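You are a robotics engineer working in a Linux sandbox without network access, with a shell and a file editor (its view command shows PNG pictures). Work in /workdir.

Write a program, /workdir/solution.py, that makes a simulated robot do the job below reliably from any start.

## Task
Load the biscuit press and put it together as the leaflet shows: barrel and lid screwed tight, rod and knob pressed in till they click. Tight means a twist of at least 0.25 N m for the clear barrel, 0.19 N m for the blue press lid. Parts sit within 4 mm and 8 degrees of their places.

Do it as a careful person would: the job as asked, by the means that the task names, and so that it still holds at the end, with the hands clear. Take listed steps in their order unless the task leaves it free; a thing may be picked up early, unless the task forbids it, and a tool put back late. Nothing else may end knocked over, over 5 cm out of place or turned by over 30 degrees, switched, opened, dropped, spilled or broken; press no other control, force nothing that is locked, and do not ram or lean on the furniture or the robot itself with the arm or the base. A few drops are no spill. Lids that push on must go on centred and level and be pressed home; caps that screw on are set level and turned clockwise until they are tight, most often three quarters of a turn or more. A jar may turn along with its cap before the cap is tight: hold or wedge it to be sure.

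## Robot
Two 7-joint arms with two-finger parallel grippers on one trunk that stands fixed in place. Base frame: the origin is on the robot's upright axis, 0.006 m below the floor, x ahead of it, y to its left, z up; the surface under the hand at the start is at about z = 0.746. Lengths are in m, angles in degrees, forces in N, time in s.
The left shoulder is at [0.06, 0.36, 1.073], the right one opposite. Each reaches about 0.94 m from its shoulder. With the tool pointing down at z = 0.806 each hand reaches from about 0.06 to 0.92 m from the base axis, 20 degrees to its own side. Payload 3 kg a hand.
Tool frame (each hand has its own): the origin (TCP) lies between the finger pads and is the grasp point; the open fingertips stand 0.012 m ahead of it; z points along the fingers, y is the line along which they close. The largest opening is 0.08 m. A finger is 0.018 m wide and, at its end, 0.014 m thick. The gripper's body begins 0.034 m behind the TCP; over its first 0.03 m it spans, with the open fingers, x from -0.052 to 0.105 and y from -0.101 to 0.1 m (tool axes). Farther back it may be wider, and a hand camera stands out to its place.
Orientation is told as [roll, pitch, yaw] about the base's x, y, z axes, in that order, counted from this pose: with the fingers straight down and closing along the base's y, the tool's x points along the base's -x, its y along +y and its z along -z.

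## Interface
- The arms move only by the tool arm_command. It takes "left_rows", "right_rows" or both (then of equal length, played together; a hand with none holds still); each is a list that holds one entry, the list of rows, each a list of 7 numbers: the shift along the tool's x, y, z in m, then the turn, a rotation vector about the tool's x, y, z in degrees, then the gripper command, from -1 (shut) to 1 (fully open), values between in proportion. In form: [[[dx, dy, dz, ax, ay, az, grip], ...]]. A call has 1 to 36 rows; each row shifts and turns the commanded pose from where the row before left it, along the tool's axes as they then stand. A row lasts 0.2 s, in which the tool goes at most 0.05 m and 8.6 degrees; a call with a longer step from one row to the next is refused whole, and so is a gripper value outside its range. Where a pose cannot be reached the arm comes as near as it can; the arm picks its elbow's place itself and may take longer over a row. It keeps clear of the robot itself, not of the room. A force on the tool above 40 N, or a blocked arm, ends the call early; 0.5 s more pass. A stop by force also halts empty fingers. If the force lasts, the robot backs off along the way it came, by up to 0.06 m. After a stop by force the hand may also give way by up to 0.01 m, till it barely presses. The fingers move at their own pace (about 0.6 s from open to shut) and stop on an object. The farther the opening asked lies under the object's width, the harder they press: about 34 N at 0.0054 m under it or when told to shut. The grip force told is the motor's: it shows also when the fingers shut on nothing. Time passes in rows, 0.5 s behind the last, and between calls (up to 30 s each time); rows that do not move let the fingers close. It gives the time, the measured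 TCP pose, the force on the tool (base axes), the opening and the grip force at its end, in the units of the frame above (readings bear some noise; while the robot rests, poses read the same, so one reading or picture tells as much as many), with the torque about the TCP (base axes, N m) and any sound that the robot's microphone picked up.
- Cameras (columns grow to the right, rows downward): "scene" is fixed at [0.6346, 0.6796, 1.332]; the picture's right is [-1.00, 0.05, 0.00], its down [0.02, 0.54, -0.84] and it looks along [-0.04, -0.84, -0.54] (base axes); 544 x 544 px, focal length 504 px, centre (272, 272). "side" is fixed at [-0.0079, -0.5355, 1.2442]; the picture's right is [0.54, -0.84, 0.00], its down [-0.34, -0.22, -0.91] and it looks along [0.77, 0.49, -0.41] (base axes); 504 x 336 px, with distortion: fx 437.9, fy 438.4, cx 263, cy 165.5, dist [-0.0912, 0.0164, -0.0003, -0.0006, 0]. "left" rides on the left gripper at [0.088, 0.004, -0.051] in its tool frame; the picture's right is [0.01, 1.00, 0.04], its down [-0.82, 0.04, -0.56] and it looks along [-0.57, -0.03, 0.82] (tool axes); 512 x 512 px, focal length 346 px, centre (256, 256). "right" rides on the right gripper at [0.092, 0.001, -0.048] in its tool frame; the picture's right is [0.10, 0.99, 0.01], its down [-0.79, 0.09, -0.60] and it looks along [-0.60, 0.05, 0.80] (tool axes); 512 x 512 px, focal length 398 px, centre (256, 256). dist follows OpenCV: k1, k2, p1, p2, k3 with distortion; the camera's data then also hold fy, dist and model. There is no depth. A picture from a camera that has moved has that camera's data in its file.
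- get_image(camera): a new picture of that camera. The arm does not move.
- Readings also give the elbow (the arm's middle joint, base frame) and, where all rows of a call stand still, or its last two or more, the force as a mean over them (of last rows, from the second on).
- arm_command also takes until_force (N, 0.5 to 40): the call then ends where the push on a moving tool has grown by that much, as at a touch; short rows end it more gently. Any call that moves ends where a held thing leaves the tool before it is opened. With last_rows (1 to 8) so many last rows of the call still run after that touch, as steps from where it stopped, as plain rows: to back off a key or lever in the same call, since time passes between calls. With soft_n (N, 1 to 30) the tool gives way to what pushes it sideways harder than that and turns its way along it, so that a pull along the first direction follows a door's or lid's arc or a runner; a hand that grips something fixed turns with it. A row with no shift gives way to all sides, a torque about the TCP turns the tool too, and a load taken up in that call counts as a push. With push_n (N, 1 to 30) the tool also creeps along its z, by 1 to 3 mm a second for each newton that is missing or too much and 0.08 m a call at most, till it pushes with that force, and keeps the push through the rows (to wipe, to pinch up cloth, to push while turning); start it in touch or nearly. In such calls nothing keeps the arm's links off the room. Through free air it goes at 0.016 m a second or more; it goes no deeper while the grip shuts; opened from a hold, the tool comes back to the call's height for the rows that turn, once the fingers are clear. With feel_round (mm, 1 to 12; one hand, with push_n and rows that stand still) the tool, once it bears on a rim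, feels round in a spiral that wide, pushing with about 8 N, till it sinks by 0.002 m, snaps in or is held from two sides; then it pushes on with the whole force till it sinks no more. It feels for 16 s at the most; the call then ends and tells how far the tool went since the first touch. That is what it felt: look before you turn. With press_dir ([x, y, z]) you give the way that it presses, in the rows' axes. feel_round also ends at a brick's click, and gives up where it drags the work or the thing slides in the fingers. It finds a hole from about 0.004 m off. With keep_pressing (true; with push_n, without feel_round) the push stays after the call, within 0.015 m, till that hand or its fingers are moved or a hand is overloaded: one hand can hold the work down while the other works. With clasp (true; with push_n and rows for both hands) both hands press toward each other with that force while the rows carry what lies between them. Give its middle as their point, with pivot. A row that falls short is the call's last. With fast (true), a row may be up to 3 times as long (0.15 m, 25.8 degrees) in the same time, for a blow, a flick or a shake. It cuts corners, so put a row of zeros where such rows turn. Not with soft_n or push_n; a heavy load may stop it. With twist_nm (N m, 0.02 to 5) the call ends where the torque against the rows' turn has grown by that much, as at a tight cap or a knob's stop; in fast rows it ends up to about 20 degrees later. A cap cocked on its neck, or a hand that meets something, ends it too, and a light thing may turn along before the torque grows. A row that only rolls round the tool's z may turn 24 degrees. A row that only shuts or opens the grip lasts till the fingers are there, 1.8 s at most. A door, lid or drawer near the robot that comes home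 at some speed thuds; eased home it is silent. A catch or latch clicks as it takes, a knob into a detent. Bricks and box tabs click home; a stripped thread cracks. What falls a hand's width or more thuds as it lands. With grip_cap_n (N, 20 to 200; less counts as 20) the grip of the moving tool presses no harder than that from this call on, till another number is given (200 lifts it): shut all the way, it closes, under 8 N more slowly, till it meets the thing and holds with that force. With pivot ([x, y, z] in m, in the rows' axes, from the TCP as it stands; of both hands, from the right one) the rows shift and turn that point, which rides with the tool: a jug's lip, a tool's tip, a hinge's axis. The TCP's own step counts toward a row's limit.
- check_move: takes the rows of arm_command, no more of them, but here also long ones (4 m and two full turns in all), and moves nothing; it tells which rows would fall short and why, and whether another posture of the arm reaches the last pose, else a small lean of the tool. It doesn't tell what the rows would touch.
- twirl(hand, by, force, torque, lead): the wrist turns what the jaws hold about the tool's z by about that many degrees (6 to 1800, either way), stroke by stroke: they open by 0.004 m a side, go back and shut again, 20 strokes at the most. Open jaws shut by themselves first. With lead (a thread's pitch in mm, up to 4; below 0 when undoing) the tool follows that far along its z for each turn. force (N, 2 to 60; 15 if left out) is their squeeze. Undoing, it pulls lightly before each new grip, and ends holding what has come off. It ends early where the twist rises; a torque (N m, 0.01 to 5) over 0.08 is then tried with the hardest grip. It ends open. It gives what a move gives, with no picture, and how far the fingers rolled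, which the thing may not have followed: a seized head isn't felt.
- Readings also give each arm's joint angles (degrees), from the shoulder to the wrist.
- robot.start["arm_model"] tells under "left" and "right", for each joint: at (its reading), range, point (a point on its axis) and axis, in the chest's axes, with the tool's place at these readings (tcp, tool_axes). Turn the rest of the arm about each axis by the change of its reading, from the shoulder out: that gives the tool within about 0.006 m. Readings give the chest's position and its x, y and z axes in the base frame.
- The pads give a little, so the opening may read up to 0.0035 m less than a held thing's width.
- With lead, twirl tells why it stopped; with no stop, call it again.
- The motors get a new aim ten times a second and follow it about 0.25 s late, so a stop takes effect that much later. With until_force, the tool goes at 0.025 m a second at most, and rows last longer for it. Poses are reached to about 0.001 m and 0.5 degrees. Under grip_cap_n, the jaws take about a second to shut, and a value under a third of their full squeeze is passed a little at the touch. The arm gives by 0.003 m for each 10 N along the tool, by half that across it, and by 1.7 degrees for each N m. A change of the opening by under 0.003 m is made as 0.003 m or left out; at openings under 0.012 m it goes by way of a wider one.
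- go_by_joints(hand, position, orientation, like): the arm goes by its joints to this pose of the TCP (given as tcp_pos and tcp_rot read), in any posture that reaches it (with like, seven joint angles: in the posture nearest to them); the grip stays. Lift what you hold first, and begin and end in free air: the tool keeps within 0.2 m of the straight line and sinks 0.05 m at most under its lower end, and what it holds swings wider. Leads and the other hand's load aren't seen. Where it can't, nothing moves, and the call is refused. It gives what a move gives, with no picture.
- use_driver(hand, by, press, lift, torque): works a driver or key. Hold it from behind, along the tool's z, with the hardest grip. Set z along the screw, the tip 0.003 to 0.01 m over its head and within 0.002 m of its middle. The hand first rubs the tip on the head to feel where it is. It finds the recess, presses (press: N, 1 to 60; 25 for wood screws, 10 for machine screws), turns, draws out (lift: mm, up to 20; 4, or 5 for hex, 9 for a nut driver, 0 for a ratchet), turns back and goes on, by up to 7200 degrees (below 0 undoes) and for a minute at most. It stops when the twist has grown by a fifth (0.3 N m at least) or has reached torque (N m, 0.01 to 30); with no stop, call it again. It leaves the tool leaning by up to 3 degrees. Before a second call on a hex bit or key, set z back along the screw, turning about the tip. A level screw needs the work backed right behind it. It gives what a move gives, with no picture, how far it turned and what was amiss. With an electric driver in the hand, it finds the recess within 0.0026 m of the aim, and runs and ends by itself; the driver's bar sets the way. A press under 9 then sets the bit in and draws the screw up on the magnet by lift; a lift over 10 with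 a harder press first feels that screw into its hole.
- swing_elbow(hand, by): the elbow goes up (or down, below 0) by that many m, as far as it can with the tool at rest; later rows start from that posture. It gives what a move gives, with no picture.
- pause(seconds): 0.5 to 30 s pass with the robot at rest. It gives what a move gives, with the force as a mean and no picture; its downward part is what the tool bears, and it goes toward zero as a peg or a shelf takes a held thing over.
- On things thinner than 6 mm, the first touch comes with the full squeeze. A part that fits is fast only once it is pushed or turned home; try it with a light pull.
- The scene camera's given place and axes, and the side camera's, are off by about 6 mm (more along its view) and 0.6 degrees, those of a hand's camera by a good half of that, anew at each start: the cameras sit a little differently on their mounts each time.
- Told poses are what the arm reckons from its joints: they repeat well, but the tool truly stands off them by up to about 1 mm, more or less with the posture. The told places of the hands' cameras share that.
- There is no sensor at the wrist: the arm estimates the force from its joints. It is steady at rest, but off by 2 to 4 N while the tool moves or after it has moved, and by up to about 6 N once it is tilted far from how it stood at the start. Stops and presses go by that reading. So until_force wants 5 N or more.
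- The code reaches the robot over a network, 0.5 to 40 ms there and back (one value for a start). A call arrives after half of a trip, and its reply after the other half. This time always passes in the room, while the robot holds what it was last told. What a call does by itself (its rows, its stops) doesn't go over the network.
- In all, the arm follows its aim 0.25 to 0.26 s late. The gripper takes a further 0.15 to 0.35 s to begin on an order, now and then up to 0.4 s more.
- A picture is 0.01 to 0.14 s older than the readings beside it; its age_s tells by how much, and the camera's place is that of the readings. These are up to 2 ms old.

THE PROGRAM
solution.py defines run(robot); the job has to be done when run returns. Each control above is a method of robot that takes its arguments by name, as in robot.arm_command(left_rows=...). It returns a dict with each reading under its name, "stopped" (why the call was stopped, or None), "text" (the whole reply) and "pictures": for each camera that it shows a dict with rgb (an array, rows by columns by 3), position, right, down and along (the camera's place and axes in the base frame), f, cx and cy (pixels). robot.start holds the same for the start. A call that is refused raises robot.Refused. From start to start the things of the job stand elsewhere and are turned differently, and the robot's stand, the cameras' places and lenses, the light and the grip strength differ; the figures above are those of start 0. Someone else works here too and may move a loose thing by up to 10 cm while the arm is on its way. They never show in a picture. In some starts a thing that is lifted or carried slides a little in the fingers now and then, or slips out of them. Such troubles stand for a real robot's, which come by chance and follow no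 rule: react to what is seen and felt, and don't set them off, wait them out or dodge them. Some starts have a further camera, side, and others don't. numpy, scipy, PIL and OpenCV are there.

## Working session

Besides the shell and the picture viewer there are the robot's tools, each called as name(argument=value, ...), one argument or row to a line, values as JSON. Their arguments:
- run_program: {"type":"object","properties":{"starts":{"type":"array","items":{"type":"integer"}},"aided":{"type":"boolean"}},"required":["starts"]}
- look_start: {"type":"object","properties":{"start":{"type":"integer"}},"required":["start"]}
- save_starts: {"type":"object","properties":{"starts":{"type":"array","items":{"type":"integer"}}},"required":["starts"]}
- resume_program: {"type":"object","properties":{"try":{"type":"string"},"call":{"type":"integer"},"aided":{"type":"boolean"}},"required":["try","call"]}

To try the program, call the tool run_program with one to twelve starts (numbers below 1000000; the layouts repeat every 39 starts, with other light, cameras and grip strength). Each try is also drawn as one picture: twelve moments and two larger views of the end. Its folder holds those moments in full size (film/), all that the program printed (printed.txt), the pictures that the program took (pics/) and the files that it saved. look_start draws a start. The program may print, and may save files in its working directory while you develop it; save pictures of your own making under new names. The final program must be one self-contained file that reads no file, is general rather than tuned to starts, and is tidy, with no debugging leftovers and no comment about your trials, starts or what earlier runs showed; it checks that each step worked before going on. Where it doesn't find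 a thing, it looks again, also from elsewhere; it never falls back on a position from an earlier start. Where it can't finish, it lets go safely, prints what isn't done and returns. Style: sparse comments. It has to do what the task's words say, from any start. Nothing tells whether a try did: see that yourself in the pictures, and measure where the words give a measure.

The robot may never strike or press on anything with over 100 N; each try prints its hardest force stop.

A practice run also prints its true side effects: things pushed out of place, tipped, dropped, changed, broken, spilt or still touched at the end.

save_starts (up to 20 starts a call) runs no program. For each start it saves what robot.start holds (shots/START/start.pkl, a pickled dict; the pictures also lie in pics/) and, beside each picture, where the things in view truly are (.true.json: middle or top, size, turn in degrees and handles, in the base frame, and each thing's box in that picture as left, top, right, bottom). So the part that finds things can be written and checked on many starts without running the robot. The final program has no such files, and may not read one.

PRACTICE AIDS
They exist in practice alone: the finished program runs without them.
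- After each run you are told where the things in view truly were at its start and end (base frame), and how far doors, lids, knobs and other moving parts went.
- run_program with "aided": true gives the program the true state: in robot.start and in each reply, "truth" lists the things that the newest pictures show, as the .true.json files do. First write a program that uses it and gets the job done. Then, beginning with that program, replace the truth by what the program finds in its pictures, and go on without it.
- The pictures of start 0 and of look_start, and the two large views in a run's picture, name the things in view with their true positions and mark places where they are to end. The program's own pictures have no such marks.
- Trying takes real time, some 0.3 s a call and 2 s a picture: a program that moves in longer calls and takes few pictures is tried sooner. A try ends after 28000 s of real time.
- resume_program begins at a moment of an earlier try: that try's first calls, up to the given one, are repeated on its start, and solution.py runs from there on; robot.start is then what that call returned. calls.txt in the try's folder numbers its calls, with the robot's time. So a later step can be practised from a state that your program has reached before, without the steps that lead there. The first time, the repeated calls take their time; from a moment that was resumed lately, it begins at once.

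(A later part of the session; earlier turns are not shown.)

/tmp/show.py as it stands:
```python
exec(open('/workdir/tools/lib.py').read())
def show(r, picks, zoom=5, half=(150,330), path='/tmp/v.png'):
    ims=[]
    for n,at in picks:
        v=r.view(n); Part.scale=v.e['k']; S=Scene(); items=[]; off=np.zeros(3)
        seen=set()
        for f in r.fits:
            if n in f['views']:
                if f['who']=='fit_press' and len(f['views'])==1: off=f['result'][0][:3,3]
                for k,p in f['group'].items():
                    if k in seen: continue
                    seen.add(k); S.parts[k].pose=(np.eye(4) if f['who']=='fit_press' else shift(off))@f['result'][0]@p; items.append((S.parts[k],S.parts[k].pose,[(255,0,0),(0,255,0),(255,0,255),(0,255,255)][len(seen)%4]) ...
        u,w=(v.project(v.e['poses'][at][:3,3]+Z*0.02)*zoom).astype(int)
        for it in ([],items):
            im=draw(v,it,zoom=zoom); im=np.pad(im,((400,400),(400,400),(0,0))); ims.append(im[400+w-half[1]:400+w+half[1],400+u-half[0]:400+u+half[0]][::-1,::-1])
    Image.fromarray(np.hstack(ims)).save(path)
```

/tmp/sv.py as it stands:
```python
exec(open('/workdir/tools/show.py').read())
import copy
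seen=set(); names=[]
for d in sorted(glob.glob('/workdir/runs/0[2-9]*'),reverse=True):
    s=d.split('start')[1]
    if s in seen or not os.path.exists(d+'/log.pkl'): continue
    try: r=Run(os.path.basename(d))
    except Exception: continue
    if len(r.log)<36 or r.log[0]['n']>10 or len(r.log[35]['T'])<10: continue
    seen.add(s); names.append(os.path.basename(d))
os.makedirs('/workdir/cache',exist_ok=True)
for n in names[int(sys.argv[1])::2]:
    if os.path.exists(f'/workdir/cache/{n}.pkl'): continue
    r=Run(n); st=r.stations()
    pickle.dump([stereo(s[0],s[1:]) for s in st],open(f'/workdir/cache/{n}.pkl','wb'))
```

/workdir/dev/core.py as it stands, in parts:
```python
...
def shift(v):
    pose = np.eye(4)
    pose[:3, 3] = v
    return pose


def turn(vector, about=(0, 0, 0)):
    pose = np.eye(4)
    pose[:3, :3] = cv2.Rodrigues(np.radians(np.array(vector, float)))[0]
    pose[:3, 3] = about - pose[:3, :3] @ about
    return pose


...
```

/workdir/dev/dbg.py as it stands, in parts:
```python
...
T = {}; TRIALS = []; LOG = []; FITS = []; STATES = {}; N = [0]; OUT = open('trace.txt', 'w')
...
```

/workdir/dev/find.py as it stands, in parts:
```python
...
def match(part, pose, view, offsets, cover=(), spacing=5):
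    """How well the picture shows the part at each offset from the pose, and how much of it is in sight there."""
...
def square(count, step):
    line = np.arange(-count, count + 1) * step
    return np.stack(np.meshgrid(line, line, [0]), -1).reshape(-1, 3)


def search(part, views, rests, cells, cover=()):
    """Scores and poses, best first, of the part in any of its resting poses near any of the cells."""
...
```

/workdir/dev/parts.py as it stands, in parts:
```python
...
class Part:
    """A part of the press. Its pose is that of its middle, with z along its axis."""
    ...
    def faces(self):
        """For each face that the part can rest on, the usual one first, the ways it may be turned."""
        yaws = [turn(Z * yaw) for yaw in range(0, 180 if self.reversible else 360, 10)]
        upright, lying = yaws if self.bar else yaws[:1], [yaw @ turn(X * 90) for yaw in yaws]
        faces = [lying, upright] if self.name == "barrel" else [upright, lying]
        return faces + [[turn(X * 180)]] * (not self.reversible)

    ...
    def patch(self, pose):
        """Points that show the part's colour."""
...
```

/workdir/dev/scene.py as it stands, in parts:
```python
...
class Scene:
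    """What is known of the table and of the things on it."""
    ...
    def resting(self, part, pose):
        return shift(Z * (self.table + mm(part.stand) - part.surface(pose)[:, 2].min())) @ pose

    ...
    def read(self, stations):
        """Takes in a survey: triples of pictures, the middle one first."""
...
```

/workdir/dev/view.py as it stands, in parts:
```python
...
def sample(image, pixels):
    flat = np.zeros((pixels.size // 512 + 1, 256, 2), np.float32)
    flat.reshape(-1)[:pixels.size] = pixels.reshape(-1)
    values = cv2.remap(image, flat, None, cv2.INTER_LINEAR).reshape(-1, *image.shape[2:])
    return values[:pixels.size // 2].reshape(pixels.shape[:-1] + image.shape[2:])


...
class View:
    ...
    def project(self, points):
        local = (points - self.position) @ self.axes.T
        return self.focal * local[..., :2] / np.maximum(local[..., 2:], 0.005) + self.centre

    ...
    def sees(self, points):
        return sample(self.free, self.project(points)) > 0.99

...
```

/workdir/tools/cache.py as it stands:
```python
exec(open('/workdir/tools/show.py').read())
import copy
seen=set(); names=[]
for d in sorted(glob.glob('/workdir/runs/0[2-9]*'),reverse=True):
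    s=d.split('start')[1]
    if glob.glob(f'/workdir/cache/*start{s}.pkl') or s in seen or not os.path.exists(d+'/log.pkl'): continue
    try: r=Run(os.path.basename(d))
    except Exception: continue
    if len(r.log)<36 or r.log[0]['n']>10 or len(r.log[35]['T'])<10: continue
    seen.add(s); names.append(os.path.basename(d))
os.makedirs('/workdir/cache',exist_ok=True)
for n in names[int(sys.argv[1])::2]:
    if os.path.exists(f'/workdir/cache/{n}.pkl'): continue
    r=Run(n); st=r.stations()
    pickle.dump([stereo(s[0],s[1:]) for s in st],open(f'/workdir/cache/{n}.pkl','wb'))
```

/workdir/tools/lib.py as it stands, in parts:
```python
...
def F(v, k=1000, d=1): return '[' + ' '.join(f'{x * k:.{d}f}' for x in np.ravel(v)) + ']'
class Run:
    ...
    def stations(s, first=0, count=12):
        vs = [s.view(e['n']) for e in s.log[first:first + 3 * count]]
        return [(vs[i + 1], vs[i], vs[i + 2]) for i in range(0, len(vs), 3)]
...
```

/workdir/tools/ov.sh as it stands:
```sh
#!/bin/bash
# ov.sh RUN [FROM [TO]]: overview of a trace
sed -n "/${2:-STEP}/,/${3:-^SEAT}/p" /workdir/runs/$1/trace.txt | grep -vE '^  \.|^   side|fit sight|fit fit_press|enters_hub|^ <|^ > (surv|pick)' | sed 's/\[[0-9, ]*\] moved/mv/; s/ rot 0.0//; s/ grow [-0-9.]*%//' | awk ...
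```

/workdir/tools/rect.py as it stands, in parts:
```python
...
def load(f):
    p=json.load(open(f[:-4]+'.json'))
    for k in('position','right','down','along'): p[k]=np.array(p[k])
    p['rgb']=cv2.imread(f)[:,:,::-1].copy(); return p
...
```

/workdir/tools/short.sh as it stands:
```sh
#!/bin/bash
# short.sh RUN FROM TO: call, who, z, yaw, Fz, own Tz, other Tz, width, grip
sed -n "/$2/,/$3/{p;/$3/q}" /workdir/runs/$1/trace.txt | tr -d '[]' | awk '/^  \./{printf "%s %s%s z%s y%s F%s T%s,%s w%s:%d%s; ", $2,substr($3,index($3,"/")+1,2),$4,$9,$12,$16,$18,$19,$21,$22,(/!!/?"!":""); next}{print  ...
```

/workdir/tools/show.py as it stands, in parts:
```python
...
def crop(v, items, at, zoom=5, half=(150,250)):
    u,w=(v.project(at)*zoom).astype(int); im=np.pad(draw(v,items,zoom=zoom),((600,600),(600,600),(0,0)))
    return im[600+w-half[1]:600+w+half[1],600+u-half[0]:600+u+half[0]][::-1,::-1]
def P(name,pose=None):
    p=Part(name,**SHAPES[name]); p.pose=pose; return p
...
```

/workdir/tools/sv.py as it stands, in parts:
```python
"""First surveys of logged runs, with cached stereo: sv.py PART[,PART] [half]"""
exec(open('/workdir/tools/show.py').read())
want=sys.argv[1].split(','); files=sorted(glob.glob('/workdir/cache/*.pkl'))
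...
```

run_program(
  starts=[150,152,153,154,155,156],
  aided=true,
)

```text
start 150: the program ran to its end; ended at 2007 s after 1571 calls; force stops 0; side effects: none; picture: runs/047_start150/film.png
truly, at the start (base frame, m): press foot middle [0.503, -0.223, 0.746], turned -132.0 degrees; star disc middle [0.762, 0.067, 0.767], turned 118.0 degrees; chilled dough log middle [0.622, 0.048, 0.775], turned 145.0 degrees; white piston middle [0.598, -0.374, 0.747], turned -99.0 degrees; red dosing collar middle [0.489, -0.051, 0.742], turned 102.0 degrees; black cross handle middle [0.778, -0.252, 0.741], turned 87.0 degrees; clear barrel middle [0.68, -0.22, 0.758], turned 31.0 degrees; piston rod middle [0.756, -0.014, 0.786], turned -61.0 degrees; blue press lid middle [0.742, -0.13, 0.746], turned -161.0 degrees; blue end knob middle [0.551, -0.087, 0.742], turned -73.0 degrees
truly, at the end (base frame, m): press foot middle [0.452, 0.027, 0.746], turned -143.0 degrees; star disc middle [0.452, 0.028, 0.747], turned -11.0 degrees; chilled dough log middle [0.452, 0.027, 0.791], turned 81.0 degrees; white piston middle [0.452, 0.027, 0.849], turned -27.0 degrees; red dosing collar middle [0.452, 0.027, 0.882], turned 57.0 degrees; black cross handle middle [0.452, 0.027, 0.926], turned -62.0 degrees; clear barrel middle [0.452, 0.027, 0.802], turned -11.0 degrees; piston rod middle [0.452, 0.027, 0.896], turned 10.0 degrees; blue press lid middle [0.452, 0.027, 0.859], turned -99.0 degrees; blue end knob middle [0.452, 0.027, 0.945], turned 10.0 degrees; biscuit chimney middle [0.678, 0.317, 0.751], turned -52.0 degrees
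Could not slip on the handle: the handle cannot be taken
Could not slip on the handle: the handle cannot be taken
Could not slip on the handle: the handle slipped out of the fingers

start 152: the program ran to its end; ended at 1716 s after 1195 calls; force stops 0; side effects: none; picture: runs/047_start152/film.png
truly, at the start (base frame, m): press foot middle [0.75, 0.184, 0.757], turned -60.0 degrees; star disc middle [0.621, 0.268, 0.776], turned -121.0 degrees; chilled dough log middle [0.803, 0.355, 0.784], turned -158.0 degrees; white piston middle [0.815, -0.222, 0.758], turned -57.0 degrees; red dosing collar middle [0.806, -0.142, 0.753], turned 89.0 degrees; black cross handle middle [0.691, 0.117, 0.752], turned 40.0 degrees; clear barrel middle [0.652, -0.09, 0.768], turned -74.0 degrees; piston rod middle [0.616, 0.198, 0.794], turned -18.0 degrees; blue press lid middle [0.659, -0.2, 0.757], turned 21.0 degrees; blue end knob middle [0.531, 0.062, 0.754], turned -151.0 degrees; red lollipop middle [0.726, 0.365, 0.783], turned -100.0 degrees; parts holder middle [0.621, 0.237, 0.76], turned -97.0 degrees; biscuit fence middle [0.672, 0.395, 0.769], turned -100.0 degrees; biscuit chimney middle [0.576, 0.504, 0.762], turned -70.0 degrees; biscuit tree middle [0.739, 0.434, 0.784], turned -100.0 degrees; biscuit fence middle [0.689, 0.491, 0.769], turned -100.0 degrees
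truly, at the end (base frame, m): press foot middle [0.447, 0.04, 0.757], turned -92.0 degrees; star disc middle [0.447, 0.04, 0.758], turned 86.0 degrees; chilled dough log middle [0.445, 0.04, 0.799], turned 125.0 degrees; white piston middle [0.447, 0.04, 0.852], turned 14.0 degrees; red dosing collar middle [0.446, 0.04, 0.883], turned 165.0 degrees; black cross handle middle [0.446, 0.04, 0.924], turned 0.0 degrees; clear barrel middle [0.447, 0.04, 0.809], turned 54.0 degrees; piston rod middle [0.447, 0.04, 0.896], turned -93.0 degrees; blue press lid middle [0.447, 0.04, 0.861], turned -121.0 degrees; blue end knob middle [0.447, 0.04, 0.942], turned 132.0 degrees; biscuit chimney middle [0.576, 0.504, 0.762], turned -70.0 degrees; biscuit fence middle [0.672, 0.395, 0.769], turned -100.0 degrees; biscuit fence middle [0.689, 0.491, 0.769], turned -100.0 degrees; red lollipop middle [0.726, 0.365, 0.783], turned -100.0 degrees; parts holder middle [0.621, 0.237, 0.76], turned -97.0 degrees; biscuit rack middle [0.709, 0.437, 0.753], turned -100.0 degrees
Could not stand the foot: the foot is not where it was put
Could not click on the knob: there is no free way for the hand

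start 153: the program ran to its end; ended at 1474 s after 1008 calls; force stops 0; side effects: none; picture: runs/047_start153/film.png
truly, at the start (base frame, m): press foot middle [0.71, 0.015, 0.75], turned 62.0 degrees; star disc middle [0.579, 0.214, 0.769], turned -91.0 degrees; chilled dough log middle [0.494, 0.241, 0.776], turned -38.0 degrees; white piston middle [0.665, -0.06, 0.751], turned -157.0 degrees; red dosing collar middle [0.446, 0.041, 0.746], turned -61.0 degrees; black cross handle middle [0.545, 0.005, 0.745], turned -145.0 degrees; clear barrel middle [0.757, 0.179, 0.761], turned 148.0 degrees; piston rod middle [0.555, 0.145, 0.786], turned 162.0 degrees; blue press lid middle [0.726, -0.151, 0.75], turned 17.0 degrees; blue end knob middle [0.479, 0.015, 0.747], turned 130.0 degrees; biscuit chimney middle [0.554, 0.465, 0.756], turned -106.0 degrees; biscuit fence middle [0.712, 0.347, 0.762], turned -91.0 degrees; parts holder middle [0.567, 0.182, 0.752], turned -107.0 degrees; red lollipop middle [0.77, 0.327, 0.776], turned -91.0 degrees; biscuit fence middle [0.714, 0.444, 0.762], turned -91.0 degrees; biscuit tree middle [0.771, 0.396, 0.777], turned -91.0 degrees
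truly, at the end (base frame, m): press foot middle [0.456, -0.065, 0.75], turned 12.0 degrees; star disc middle [0.456, -0.065, 0.75], turned -155.0 degrees; chilled dough log middle [0.455, -0.065, 0.789], turned -116.0 degrees; white piston middle [0.456, -0.065, 0.84], turned -94.0 degrees; red dosing collar middle [0.456, -0.065, 0.872], turned -78.0 degrees; black cross handle middle [0.455, -0.065, 0.91], turned -177.0 degrees; clear barrel middle [0.456, -0.065, 0.8], turned 51.0 degrees; piston rod middle [0.456, -0.065, 0.883], turned 79.0 degrees; blue press lid middle [0.456, -0.065, 0.851], turned 166.0 degrees; blue end knob middle [0.456, -0.065, 0.927], turned 160.0 degrees; biscuit chimney middle [0.554, 0.465, 0.756], turned -106.0 degrees; biscuit fence middle [0.714, 0.444, 0.762], turned -91.0 degrees; biscuit fence middle [0.712, 0.347, 0.762], turned -91.0 degrees; parts holder middle [0.567, 0.183, 0.752], turned -107.0 degrees
Could not click in the rod: the rod did not click

start 154: the program ran to its end; ended at 1830 s after 1409 calls; force stops 0; side effects: none; picture: runs/047_start154/film.png
truly, at the start (base frame, m): press foot middle [0.608, -0.391, 0.751], turned -20.0 degrees; star disc middle [0.595, -0.051, 0.771], turned -88.0 degrees; chilled dough log middle [0.669, -0.253, 0.779], turned -105.0 degrees; white piston middle [0.534, -0.482, 0.752], turned 149.0 degrees; red dosing collar middle [0.629, -0.289, 0.747], turned 55.0 degrees; black cross handle middle [0.774, -0.281, 0.746], turned -8.0 degrees; clear barrel middle [0.783, -0.013, 0.762], turned 111.0 degrees; piston rod middle [0.597, -0.123, 0.789], turned 163.0 degrees; blue press lid middle [0.816, -0.187, 0.751], turned -59.0 degrees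; blue end knob middle [0.59, -0.257, 0.748], turned -134.0 degrees; parts holder middle [0.594, -0.082, 0.754], turned -86.0 degrees; red lollipop middle [0.742, 0.099, 0.778], turned -144.0 degrees; biscuit fence middle [0.723, 0.158, 0.763], turned -144.0 degrees; biscuit tree middle [0.799, 0.141, 0.779], turned -144.0 degrees; biscuit rack middle [0.78, 0.163, 0.747], turned -144.0 degrees; biscuit chimney middle [0.702, 0.285, 0.758], turned -98.0 degrees
truly, at the end (base frame, m): press foot middle [0.48, 0.006, 0.751], turned -35.0 degrees; star disc middle [0.48, 0.007, 0.752], turned 15.0 degrees; chilled dough log middle [0.48, 0.008, 0.794], turned -29.0 degrees; white piston middle [0.481, 0.007, 0.848], turned -136.0 degrees; red dosing collar middle [0.481, 0.006, 0.879], turned 162.0 degrees; black cross handle middle [0.774, -0.281, 0.746], turned -8.0 degrees; clear barrel middle [0.48, 0.006, 0.804], turned 111.0 degrees; piston rod middle [0.481, 0.007, 0.892], turned -121.0 degrees; blue press lid middle [0.48, 0.006, 0.857], turned -84.0 degrees; blue end knob middle [0.59, -0.257, 0.748], turned -134.0 degrees; biscuit chimney middle [0.702, 0.285, 0.758], turned -98.0 degrees
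Could not stand the foot: the foot slipped out of the fingers
Could not screw in the barrel: something is in the fingers' way
Could not slip on the handle: the handle cannot be taken
Could not slip on the handle: the handle cannot be taken
Could not slip on the handle: the handle cannot be taken
Could not slip on the handle: the handle cannot be taken
Not done: slip on the handle, click on the knob

start 155: the program ran to its end; ended at 1310 s after 868 calls; force stops 0; side effects: none; picture: runs/047_start155/film.png
truly, at the start (base frame, m): press foot middle [0.681, 0.237, 0.751], turned 81.0 degrees; star disc middle [0.634, 0.413, 0.769], turned 65.0 degrees; chilled dough log middle [0.729, 0.428, 0.776], turned 61.0 degrees; white piston middle [0.679, 0.124, 0.752], turned 148.0 degrees; red dosing collar middle [0.625, -0.08, 0.748], turned 141.0 degrees; black cross handle middle [0.807, 0.035, 0.747], turned -8.0 degrees; clear barrel middle [0.798, 0.259, 0.761], turned -113.0 degrees; piston rod middle [0.629, 0.346, 0.786], turned 173.0 degrees; blue press lid middle [0.675, 0.022, 0.751], turned 80.0 degrees; blue end knob middle [0.739, -0.063, 0.748], turned -19.0 degrees; parts holder middle [0.63, 0.383, 0.754], turned -91.0 degrees; biscuit chimney middle [0.63, 0.536, 0.757], turned -103.0 degrees
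truly, at the end (base frame, m): press foot middle [0.481, 0.0, 0.751], turned 11.0 degrees; star disc middle [0.481, 0.0, 0.752], turned -127.0 degrees; chilled dough log middle [0.481, 0.0, 0.79], turned -18.0 degrees; white piston middle [0.481, 0.0, 0.84], turned 74.0 degrees; red dosing collar middle [0.481, 0.0, 0.869], turned -144.0 degrees; black cross handle middle [0.482, 0.0, 0.907], turned 0.0 degrees; clear barrel middle [0.481, 0.0, 0.8], turned 30.0 degrees; piston rod middle [0.481, 0.0, 0.881], turned 100.0 degrees; blue press lid middle [0.481, 0.0, 0.849], turned -79.0 degrees; blue end knob middle [0.481, 0.0, 0.924], turned 61.0 degrees; parts holder middle [0.63, 0.383, 0.754], turned -91.0 degrees; biscuit chimney middle [0.63, 0.536, 0.757], turned -103.0 degrees

start 156: the program ran to its end; ended at 3083 s after 2907 calls; force stops 0; side effects: none; picture: runs/047_start156/film.png
truly, at the start (base frame, m): press foot middle [0.837, -0.073, 0.759], turned 126.0 degrees; star disc middle [0.672, 0.126, 0.78], turned -92.0 degrees; chilled dough log middle [0.625, 0.199, 0.788], turned 14.0 degrees; white piston middle [0.602, -0.105, 0.761], turned -39.0 degrees; red dosing collar middle [0.576, -0.241, 0.756], turned 161.0 degrees; black cross handle middle [0.694, -0.328, 0.755], turned 127.0 degrees; clear barrel middle [0.809, 0.103, 0.771], turned -104.0 degrees; piston rod middle [0.67, 0.048, 0.798], turned 32.0 degrees; blue press lid middle [0.715, -0.112, 0.76], turned -169.0 degrees; blue end knob middle [0.785, 0.021, 0.756], turned -138.0 degrees; biscuit chimney middle [0.725, 0.382, 0.765], turned -118.0 degrees; parts holder middle [0.669, 0.089, 0.762], turned -89.0 degrees; biscuit fence middle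 [0.84, 0.236, 0.77], turned -88.0 degrees; biscuit fence middle [0.837, 0.332, 0.77], turned -88.0 degrees; red lollipop middle [0.899, 0.218, 0.785], turned -88.0 degrees; biscuit rack middle [0.868, 0.285, 0.755], turned -88.0 degrees
truly, at the end (base frame, m): press foot middle [0.493, 0.013, 0.759], turned 7.0 degrees; star disc middle [0.495, 0.014, 0.766], turned -53.0 degrees; chilled dough log middle [0.625, 0.199, 0.788], turned 14.0 degrees; white piston middle [0.602, -0.105, 0.761], turned -39.0 degrees; red dosing collar middle [0.576, -0.241, 0.756], turned 161.0 degrees; black cross handle middle [0.694, -0.328, 0.755], turned 127.0 degrees; clear barrel middle [0.496, -0.304, 0.798], turned 0.0 degrees; piston rod middle [0.67, 0.048, 0.798], turned 32.0 degrees; blue press lid middle [0.715, -0.112, 0.76], turned -169.0 degrees; blue end knob middle [0.785, 0.021, 0.756], turned -138.0 degrees; biscuit chimney middle [0.725, 0.382, 0.765], turned -118.0 degrees
Could not screw in the barrel: the barrel does not go in
Could not screw in the barrel: the barrel does not go in
Could not screw in the barrel: the barrel does not go in
Could not screw in the barrel: the barrel does not go in
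Not done: screw in the barrel, load the dough, put in the piston, click in the rod, screw on the lid, slip on the collar, slip on the handle, click on the knob
```

```bash
cd /workdir && tools/ov.sh 047_start154 'STEP.*handle' | head -12; grep 'spot handle' runs/047_start15[04]/trace.txt | cut -c6-;  tools/ov.sh 047_start156 'STEP.*disc' 'STEP.*barrel' | head -6; W=900 tools/short.sh 047_start156 '> sink' 'fit refined'; grep FAILED runs/047_start15[234]/trace.txt | grep -v 'cannot be' | cut -c6-220
```

```text
STEP 1081 slip on the handle
FAILED 1082 slip on the handle Trouble('the handle cannot be taken') ['add', 'insert', 'take']
   presence foot 0.56/1 handle 0.10/562 knob 0.65/2
   press err [-1.6 3.3 0.1] score 0.48
STEP 1190 slip on the handle
FAILED 1190 slip on the handle Trouble('the handle cannot be taken') ['add', 'insert', 'take']
   presence foot 0.56/4 handle 0.11/562 knob 0.65/2
   press err [0.9 3.3 0.1] score 0.49
STEP 1300 slip on the handle
FAILED 1300 slip on the handle Trouble('the handle cannot be taken') ['add', 'insert', 'take']
   presence foot 0.57/3 handle 0.10/562 knob 0.68/2
   press err [0.9 0.8 0.1] score 0.49
047_start150/trace.txt:   spot handle [780 -248 740] z1.0 0 score 0.53 rival 0.33 err [2 4 -1] tilt 0
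047_start150/trace.txt:   spot handle [505 -255 742] z1.0 0 score 0.59 rival 0.31 err [0 1 1] tilt 0
047_start154/trace.txt:   spot handle [962 245 747] z1.0 0 score 0.22 rival 0.21 err [188 526 1] tilt 0
STEP 169 lay in the star disc
  fit locate disc mv [-1.9 -1.0 0.2] err [-0.0 0.5 0.5] tilt 0 score 0.86 0.89
  fit refined disc mv [0.4 -0.2 -1.6] err [1.9 1.4 -7.2] tilt 30  score 0.54 0.49
STEP 197 screw in the barrel

 > sink 332 right  
333 trr z874.7 y75 F19 T0.07,-0.12 w49.2:33; 334 trr z874.8 y75 F1 T0.05,-0.1 w49.2:32!; 335 nur z874.9 y75 F8 T0.06,-0.11 w49.2:32; 336 nur z875.0 y75 F2 T0.02,-0.11 w49.2:32; 337 nur z879.3 y75 F0 T-0.1,-0.12 w49.2:33; 338 trr z878.1 y75 F0 T-0.08,-0.11 w49.2:33; 339 trr z874.8 y75 F2 T0.06,-0.11 w49.2:32!; 340 nur z874.7 y75 F9 T0.04,-0.11 w49.2:33; 341 nur z874.7 y75 F2 T0.05,-0.11 w49.2:32; 342 nur z879.4 y75 F0 T-0.09,-0.11 w49.2:33; 343 trr z878.3 y75 F-1 T0.03,-0.11 w49.2:33; 344 trr z874.7 y75 F1 T0.06,-0.08 w49.2:32!; 345 nur z874.5 y75 F9 T0.02,-0.08 w49.2:32; 346 nur z874.6 y75 F1 T0.03,-0.08 w49.2:33; 347 nur z879.5 y75 F-1 T-0.08,-0.07 w49.2:33; 348 trr z878.1 y75 F0 T-0.02,-0.1 w49.2:32; 349 trr z869.1 y75 F0 T0.01,-0.1 w49.2:33!; 350 nur z868.0 y75 F6 T0.05,-0.1 w49.2:33; 351 nur z868.6 y75 F0 T0.01,-0.11 w49.2:33; 352 nur z873.3 y75 F-0 T-0.14,-0.12 w49.2:32; 353 trr z87
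   side 396 0.0 -4.5 2.7 0.49
397 trr z866.6 y75 F4 T-0.01,-0.18 w49.2:33; 398 trr z893.9 y75 F0 T-0.03,-0.19 w49.2:33; 399 trr z895.2 y75 F-0 T-0.02,-0.19 w49.2:32; 400 trl z862.6 y-145 F2 T-0.04,0.04 w79.7:0; 403 trl z863.0 y-108 F0 T-0.14,0.01 w79.7:0; 406 trl z862.0 y-70 F2 T-0.18,0.07 w79.7:0; 
  fit fit_press foot 402, 405, 408 moved -5.9 -3.9 0.0 rot 0.0 err 1.3 -0.3 0.8 tilt 0  score 0.62 0.60

   side 402 -0.0 -0.2 -0.4 0.63

   side 405 0.0 -0.6 0.2 0.63

   side 408 0.0 -0.3 -0.1 0.56
409 sqr z895.2 y75 F-0 T0.07,-0.18 w49.2:32; 410 sqr z895.1 y75 F-0 T0.08,-0.18 w49.2:33; 411 sqr z895.2 y75 F-0 T0.08,-0.18 w49.2:33; 
  fit refined foot 402, 405, 408 moved 0.0 -0.0 -0.0 rot 0.0 err 1.3 -0.4 0.8 tilt 0  score 0.64 0.61
047_start152/trace.txt:FAILED 149 stand the foot Trouble('the foot is not where it was put') ['stand_foot', 'calibrate']
047_start152/trace.txt:FAILED 1006 click on the knob Cramped('there is no free way for the hand') ['fit_knob', 'add', 'insert', 'present', 'go']
047_start153/trace.txt:FAILED 578 click in the rod Trouble('the rod did not click') ['fit_rod', 'click']
047_start154/trace.txt:FAILED 129 stand the foot Slipped('the foot slipped out of the fingers') ['stand_foot', 'set_down', 'go', 'travel', 'follow', 'check_load']
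047_start154/trace.txt:FAILED 379 screw in the barrel Trouble("something is in the fingers' way") ['fit_barrel', 'try_lid', 'take', 'pick', 'reach']
```

```bash
cd /workdir && (python3 -W ignore tools/cache.py 0 & python3 -W ignore tools/cache.py 1; wait); cat > tools/crops.py <<'EOF'
exec(open('/workdir/tools/show.py').read())
def truepose(t,name):
    return shift(t['centre'])@turn(Z*t['yaw'])@(turn(Y*90) if name=='barrel' and 45<t['tilt']<135 else np.eye(4))
n,name=sys.argv[1:3]; first=int(sys.argv[3]) if len(sys.argv)>3 else 0
r=Run(n); first=next(i for i,e in enumerate(r.log) if e['n']>=first); T=r.log[first+35]['T']; Part.scale=r.log[-1]['k']; p=P(name,truepose(T[name],name)); ims=[]
for s in r.stations(first):
    v=s[0]
    if v.sees(p.centre):
        sc=match(p,p.pose,v,square(3,0.0015))[0].max(); im=crop(v,[],p.centre,zoom=2,half=(110,110)).copy(); cv2.putText(im,'%.2f'%sc,(3,18),0,0.6,(255,0,0),2); ims.append(im)
        print(F(np.median(sample(v.hues,v.project(p.patch(p.pose))),0),1,2),end=' ')
Image.fromarray(np.hstack(ims[:7])).save('/tmp/m.png')
EOF
python3 -W ignore tools/crops.py 047_start154 handle; python3 -W ignore tools/sv.py handle start154
```

```text
[0.09 0.03 -0.87] [0.11 0.04 -0.74] [0.08 0.05 -0.99] [0.10 0.03 -1.06] [0.09 0.00 -0.76] [0.12 -0.02 -1.02] 047_start154 WRONG handle 0.00/0.22 [188 526 1] looks 0.35
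```

View /tmp/m.png

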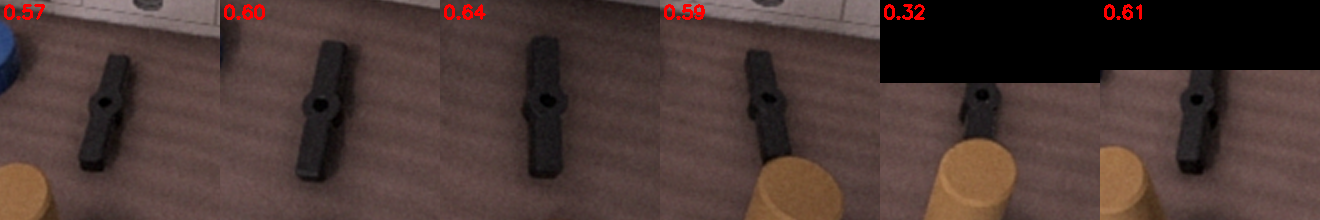

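```bash
cd /workdir && cat > /tmp/d.py <<'EOF'
exec(open('/workdir/tools/show.py').read())
n='047_start154'; r=Run(n); scans=iter(pickle.load(open(f'cache/{n}.pkl','rb'))); stereo=lambda *a: next(scans); T=r.log[35]['T']
_spot=Scene.spot
def spot(s,part,views,lost=()):
    t0=time.time()
    if part.name=='handle':
        c=np.array(T['handle']['centre']); d=np.linalg.norm(s.clutter[:,:2]-c[:2],axis=1); print('near',np.round(np.sort(s.clutter[d<0.05,2])*1e3)[::5], 'tall',d[s.clutter[:,2]>.14].min())
    ok=_spot(s,part,views,lost); print(part.name,'%.1f'%(time.time()-t0),end='; ')
    if part.name in('handle','barrel'):
        t0=time.time(); f=search(part,views,[s.resting(part,x) for x in part.faces()[0]],s.CELLS); print('all %.1f'%(time.time()-t0),[(round(float(a),2),F(b[:2,3],d=0)) for a,b in f[:4]])
    return ok
Scene.spot=spot; S=Scene(); S.read(r.stations())
EOF
python3 -W ignore /tmp/d.py; sed -n '/def spot/,/def free_spots/p' dev/scene.py
```

```text
lid 0.4; dough 0.5; disc 0.4; piston 1.5; knob 0.3; collar 0.3; foot 3.2; near [] tall 0.15111915828246267
handle 8.5; all 19.3 [(0.5, '[772 -278]'), (0.4, '[772 -280]'), (0.33, '[288 -95]'), (0.32, '[973 332]')]
rod 2.3; barrel 10.5; all 27.6 [(0.46, '[782 -10]'), (0.43, '[785 -10]'), (0.3, '[778 -12]'), (0.3, '[780 -15]')]
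    def spot(self, part, views, lost=()):
        """Searches the table for a part: first as it usually rests, then on any face."""
        moved = part.pose is not None and self.presence(part, part.pose, views) < 0.17
        taken = np.concatenate([np.zeros((0, 2)), *[other.bulk()[:, :2] for other in self.placed()
                                                    if other not in (part, *lost, *self.press[1:])]])
        flat, heights = self.CELLS[:, :2], self.clutter[:, 2]
        vacant = distance(flat, taken) > 0.008
        solid = without_specks(self.clutter)
        cluttered = distance(flat, solid[:, :2]) < 0.004
        vacant &= distance(flat, solid[solid[:, 2] > 0.14, :2]) > 0.06

        def weight(pose):
            """How likely the place is: near the last one, and with bare table round it."""
            near = np.linalg.norm(flat - pose[:2, 3], axis=1) < 0.09
            ring = np.abs(distance(flat[near], part.surface(pose)[:, :2]) - 0.026) < 0.008
            crowded = cluttered[near][ring].sum() / max(1, ring.sum())
            apart = 0 if part.pose is None else np.linalg.norm(pose[:2, 3] - part.centre[:2])
            likely = np.interp(apart, [0.11, 0.4], [1, 0.7]) * (1 if part.stand else 1 - 0.8 * crowded)
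            likely *= 0.5 ** (distance(pose[None, :2, 3], taken)[0] < 0.008)
            return likely * (self.rod_likelihood(pose, views) if part.name == "rod" else 1)

        found = [(0, part.stand, None)]
        usual, *others = part.faces()
        for face, part.stand in [(usual, part.stand), *[(face, 0) for face in [usual] * bool(part.stand) + others]]:
            rests = [self.resting(part, rest) for rest in face]
            top = part.surface(rests[0])[:, 2].max() - self.table
            where = vacant.copy()
            if len(rests) > 1:
                fitting = (heights > 0.8 * top - 0.008) & (heights < top + 0.02)
                where &= distance(flat, self.clutter[fitting, :2]) < max(part.length / 2, 0.035)
            if moved:
                where |= vacant & (np.linalg.norm(flat - part.centre[:2], axis=1) < 0.15)
            scored = [(score * weight(pose), pose) for score, pose in search(part, views, rests, self.CELLS[where], self.press)]
            for score, pose in sorted(scored, key=lambda item: -item[0])[:60]:
                if moved:  # what looked like the part before it moved is something else
                    score -= 0.8 * weight(pose) * max(0, self.presence(part, pose, self.backdrop) - 0.05)
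                found.append((score * 0.6 ** (0 if moved else self.doubts(part, pose)), part.stand, pose))
            if not lost and max(item[0] for item in found) > 0.22:
                break
        score, stand, pose = max(found, key=lambda item: item[0])
        self.found = found
        part.stand, part.pose = (stand, pose) if score > 0.13 else found[0][1:]
        return part.pose is not None

    def free_spots(self, wish, skip=(), apart=0.17):
```

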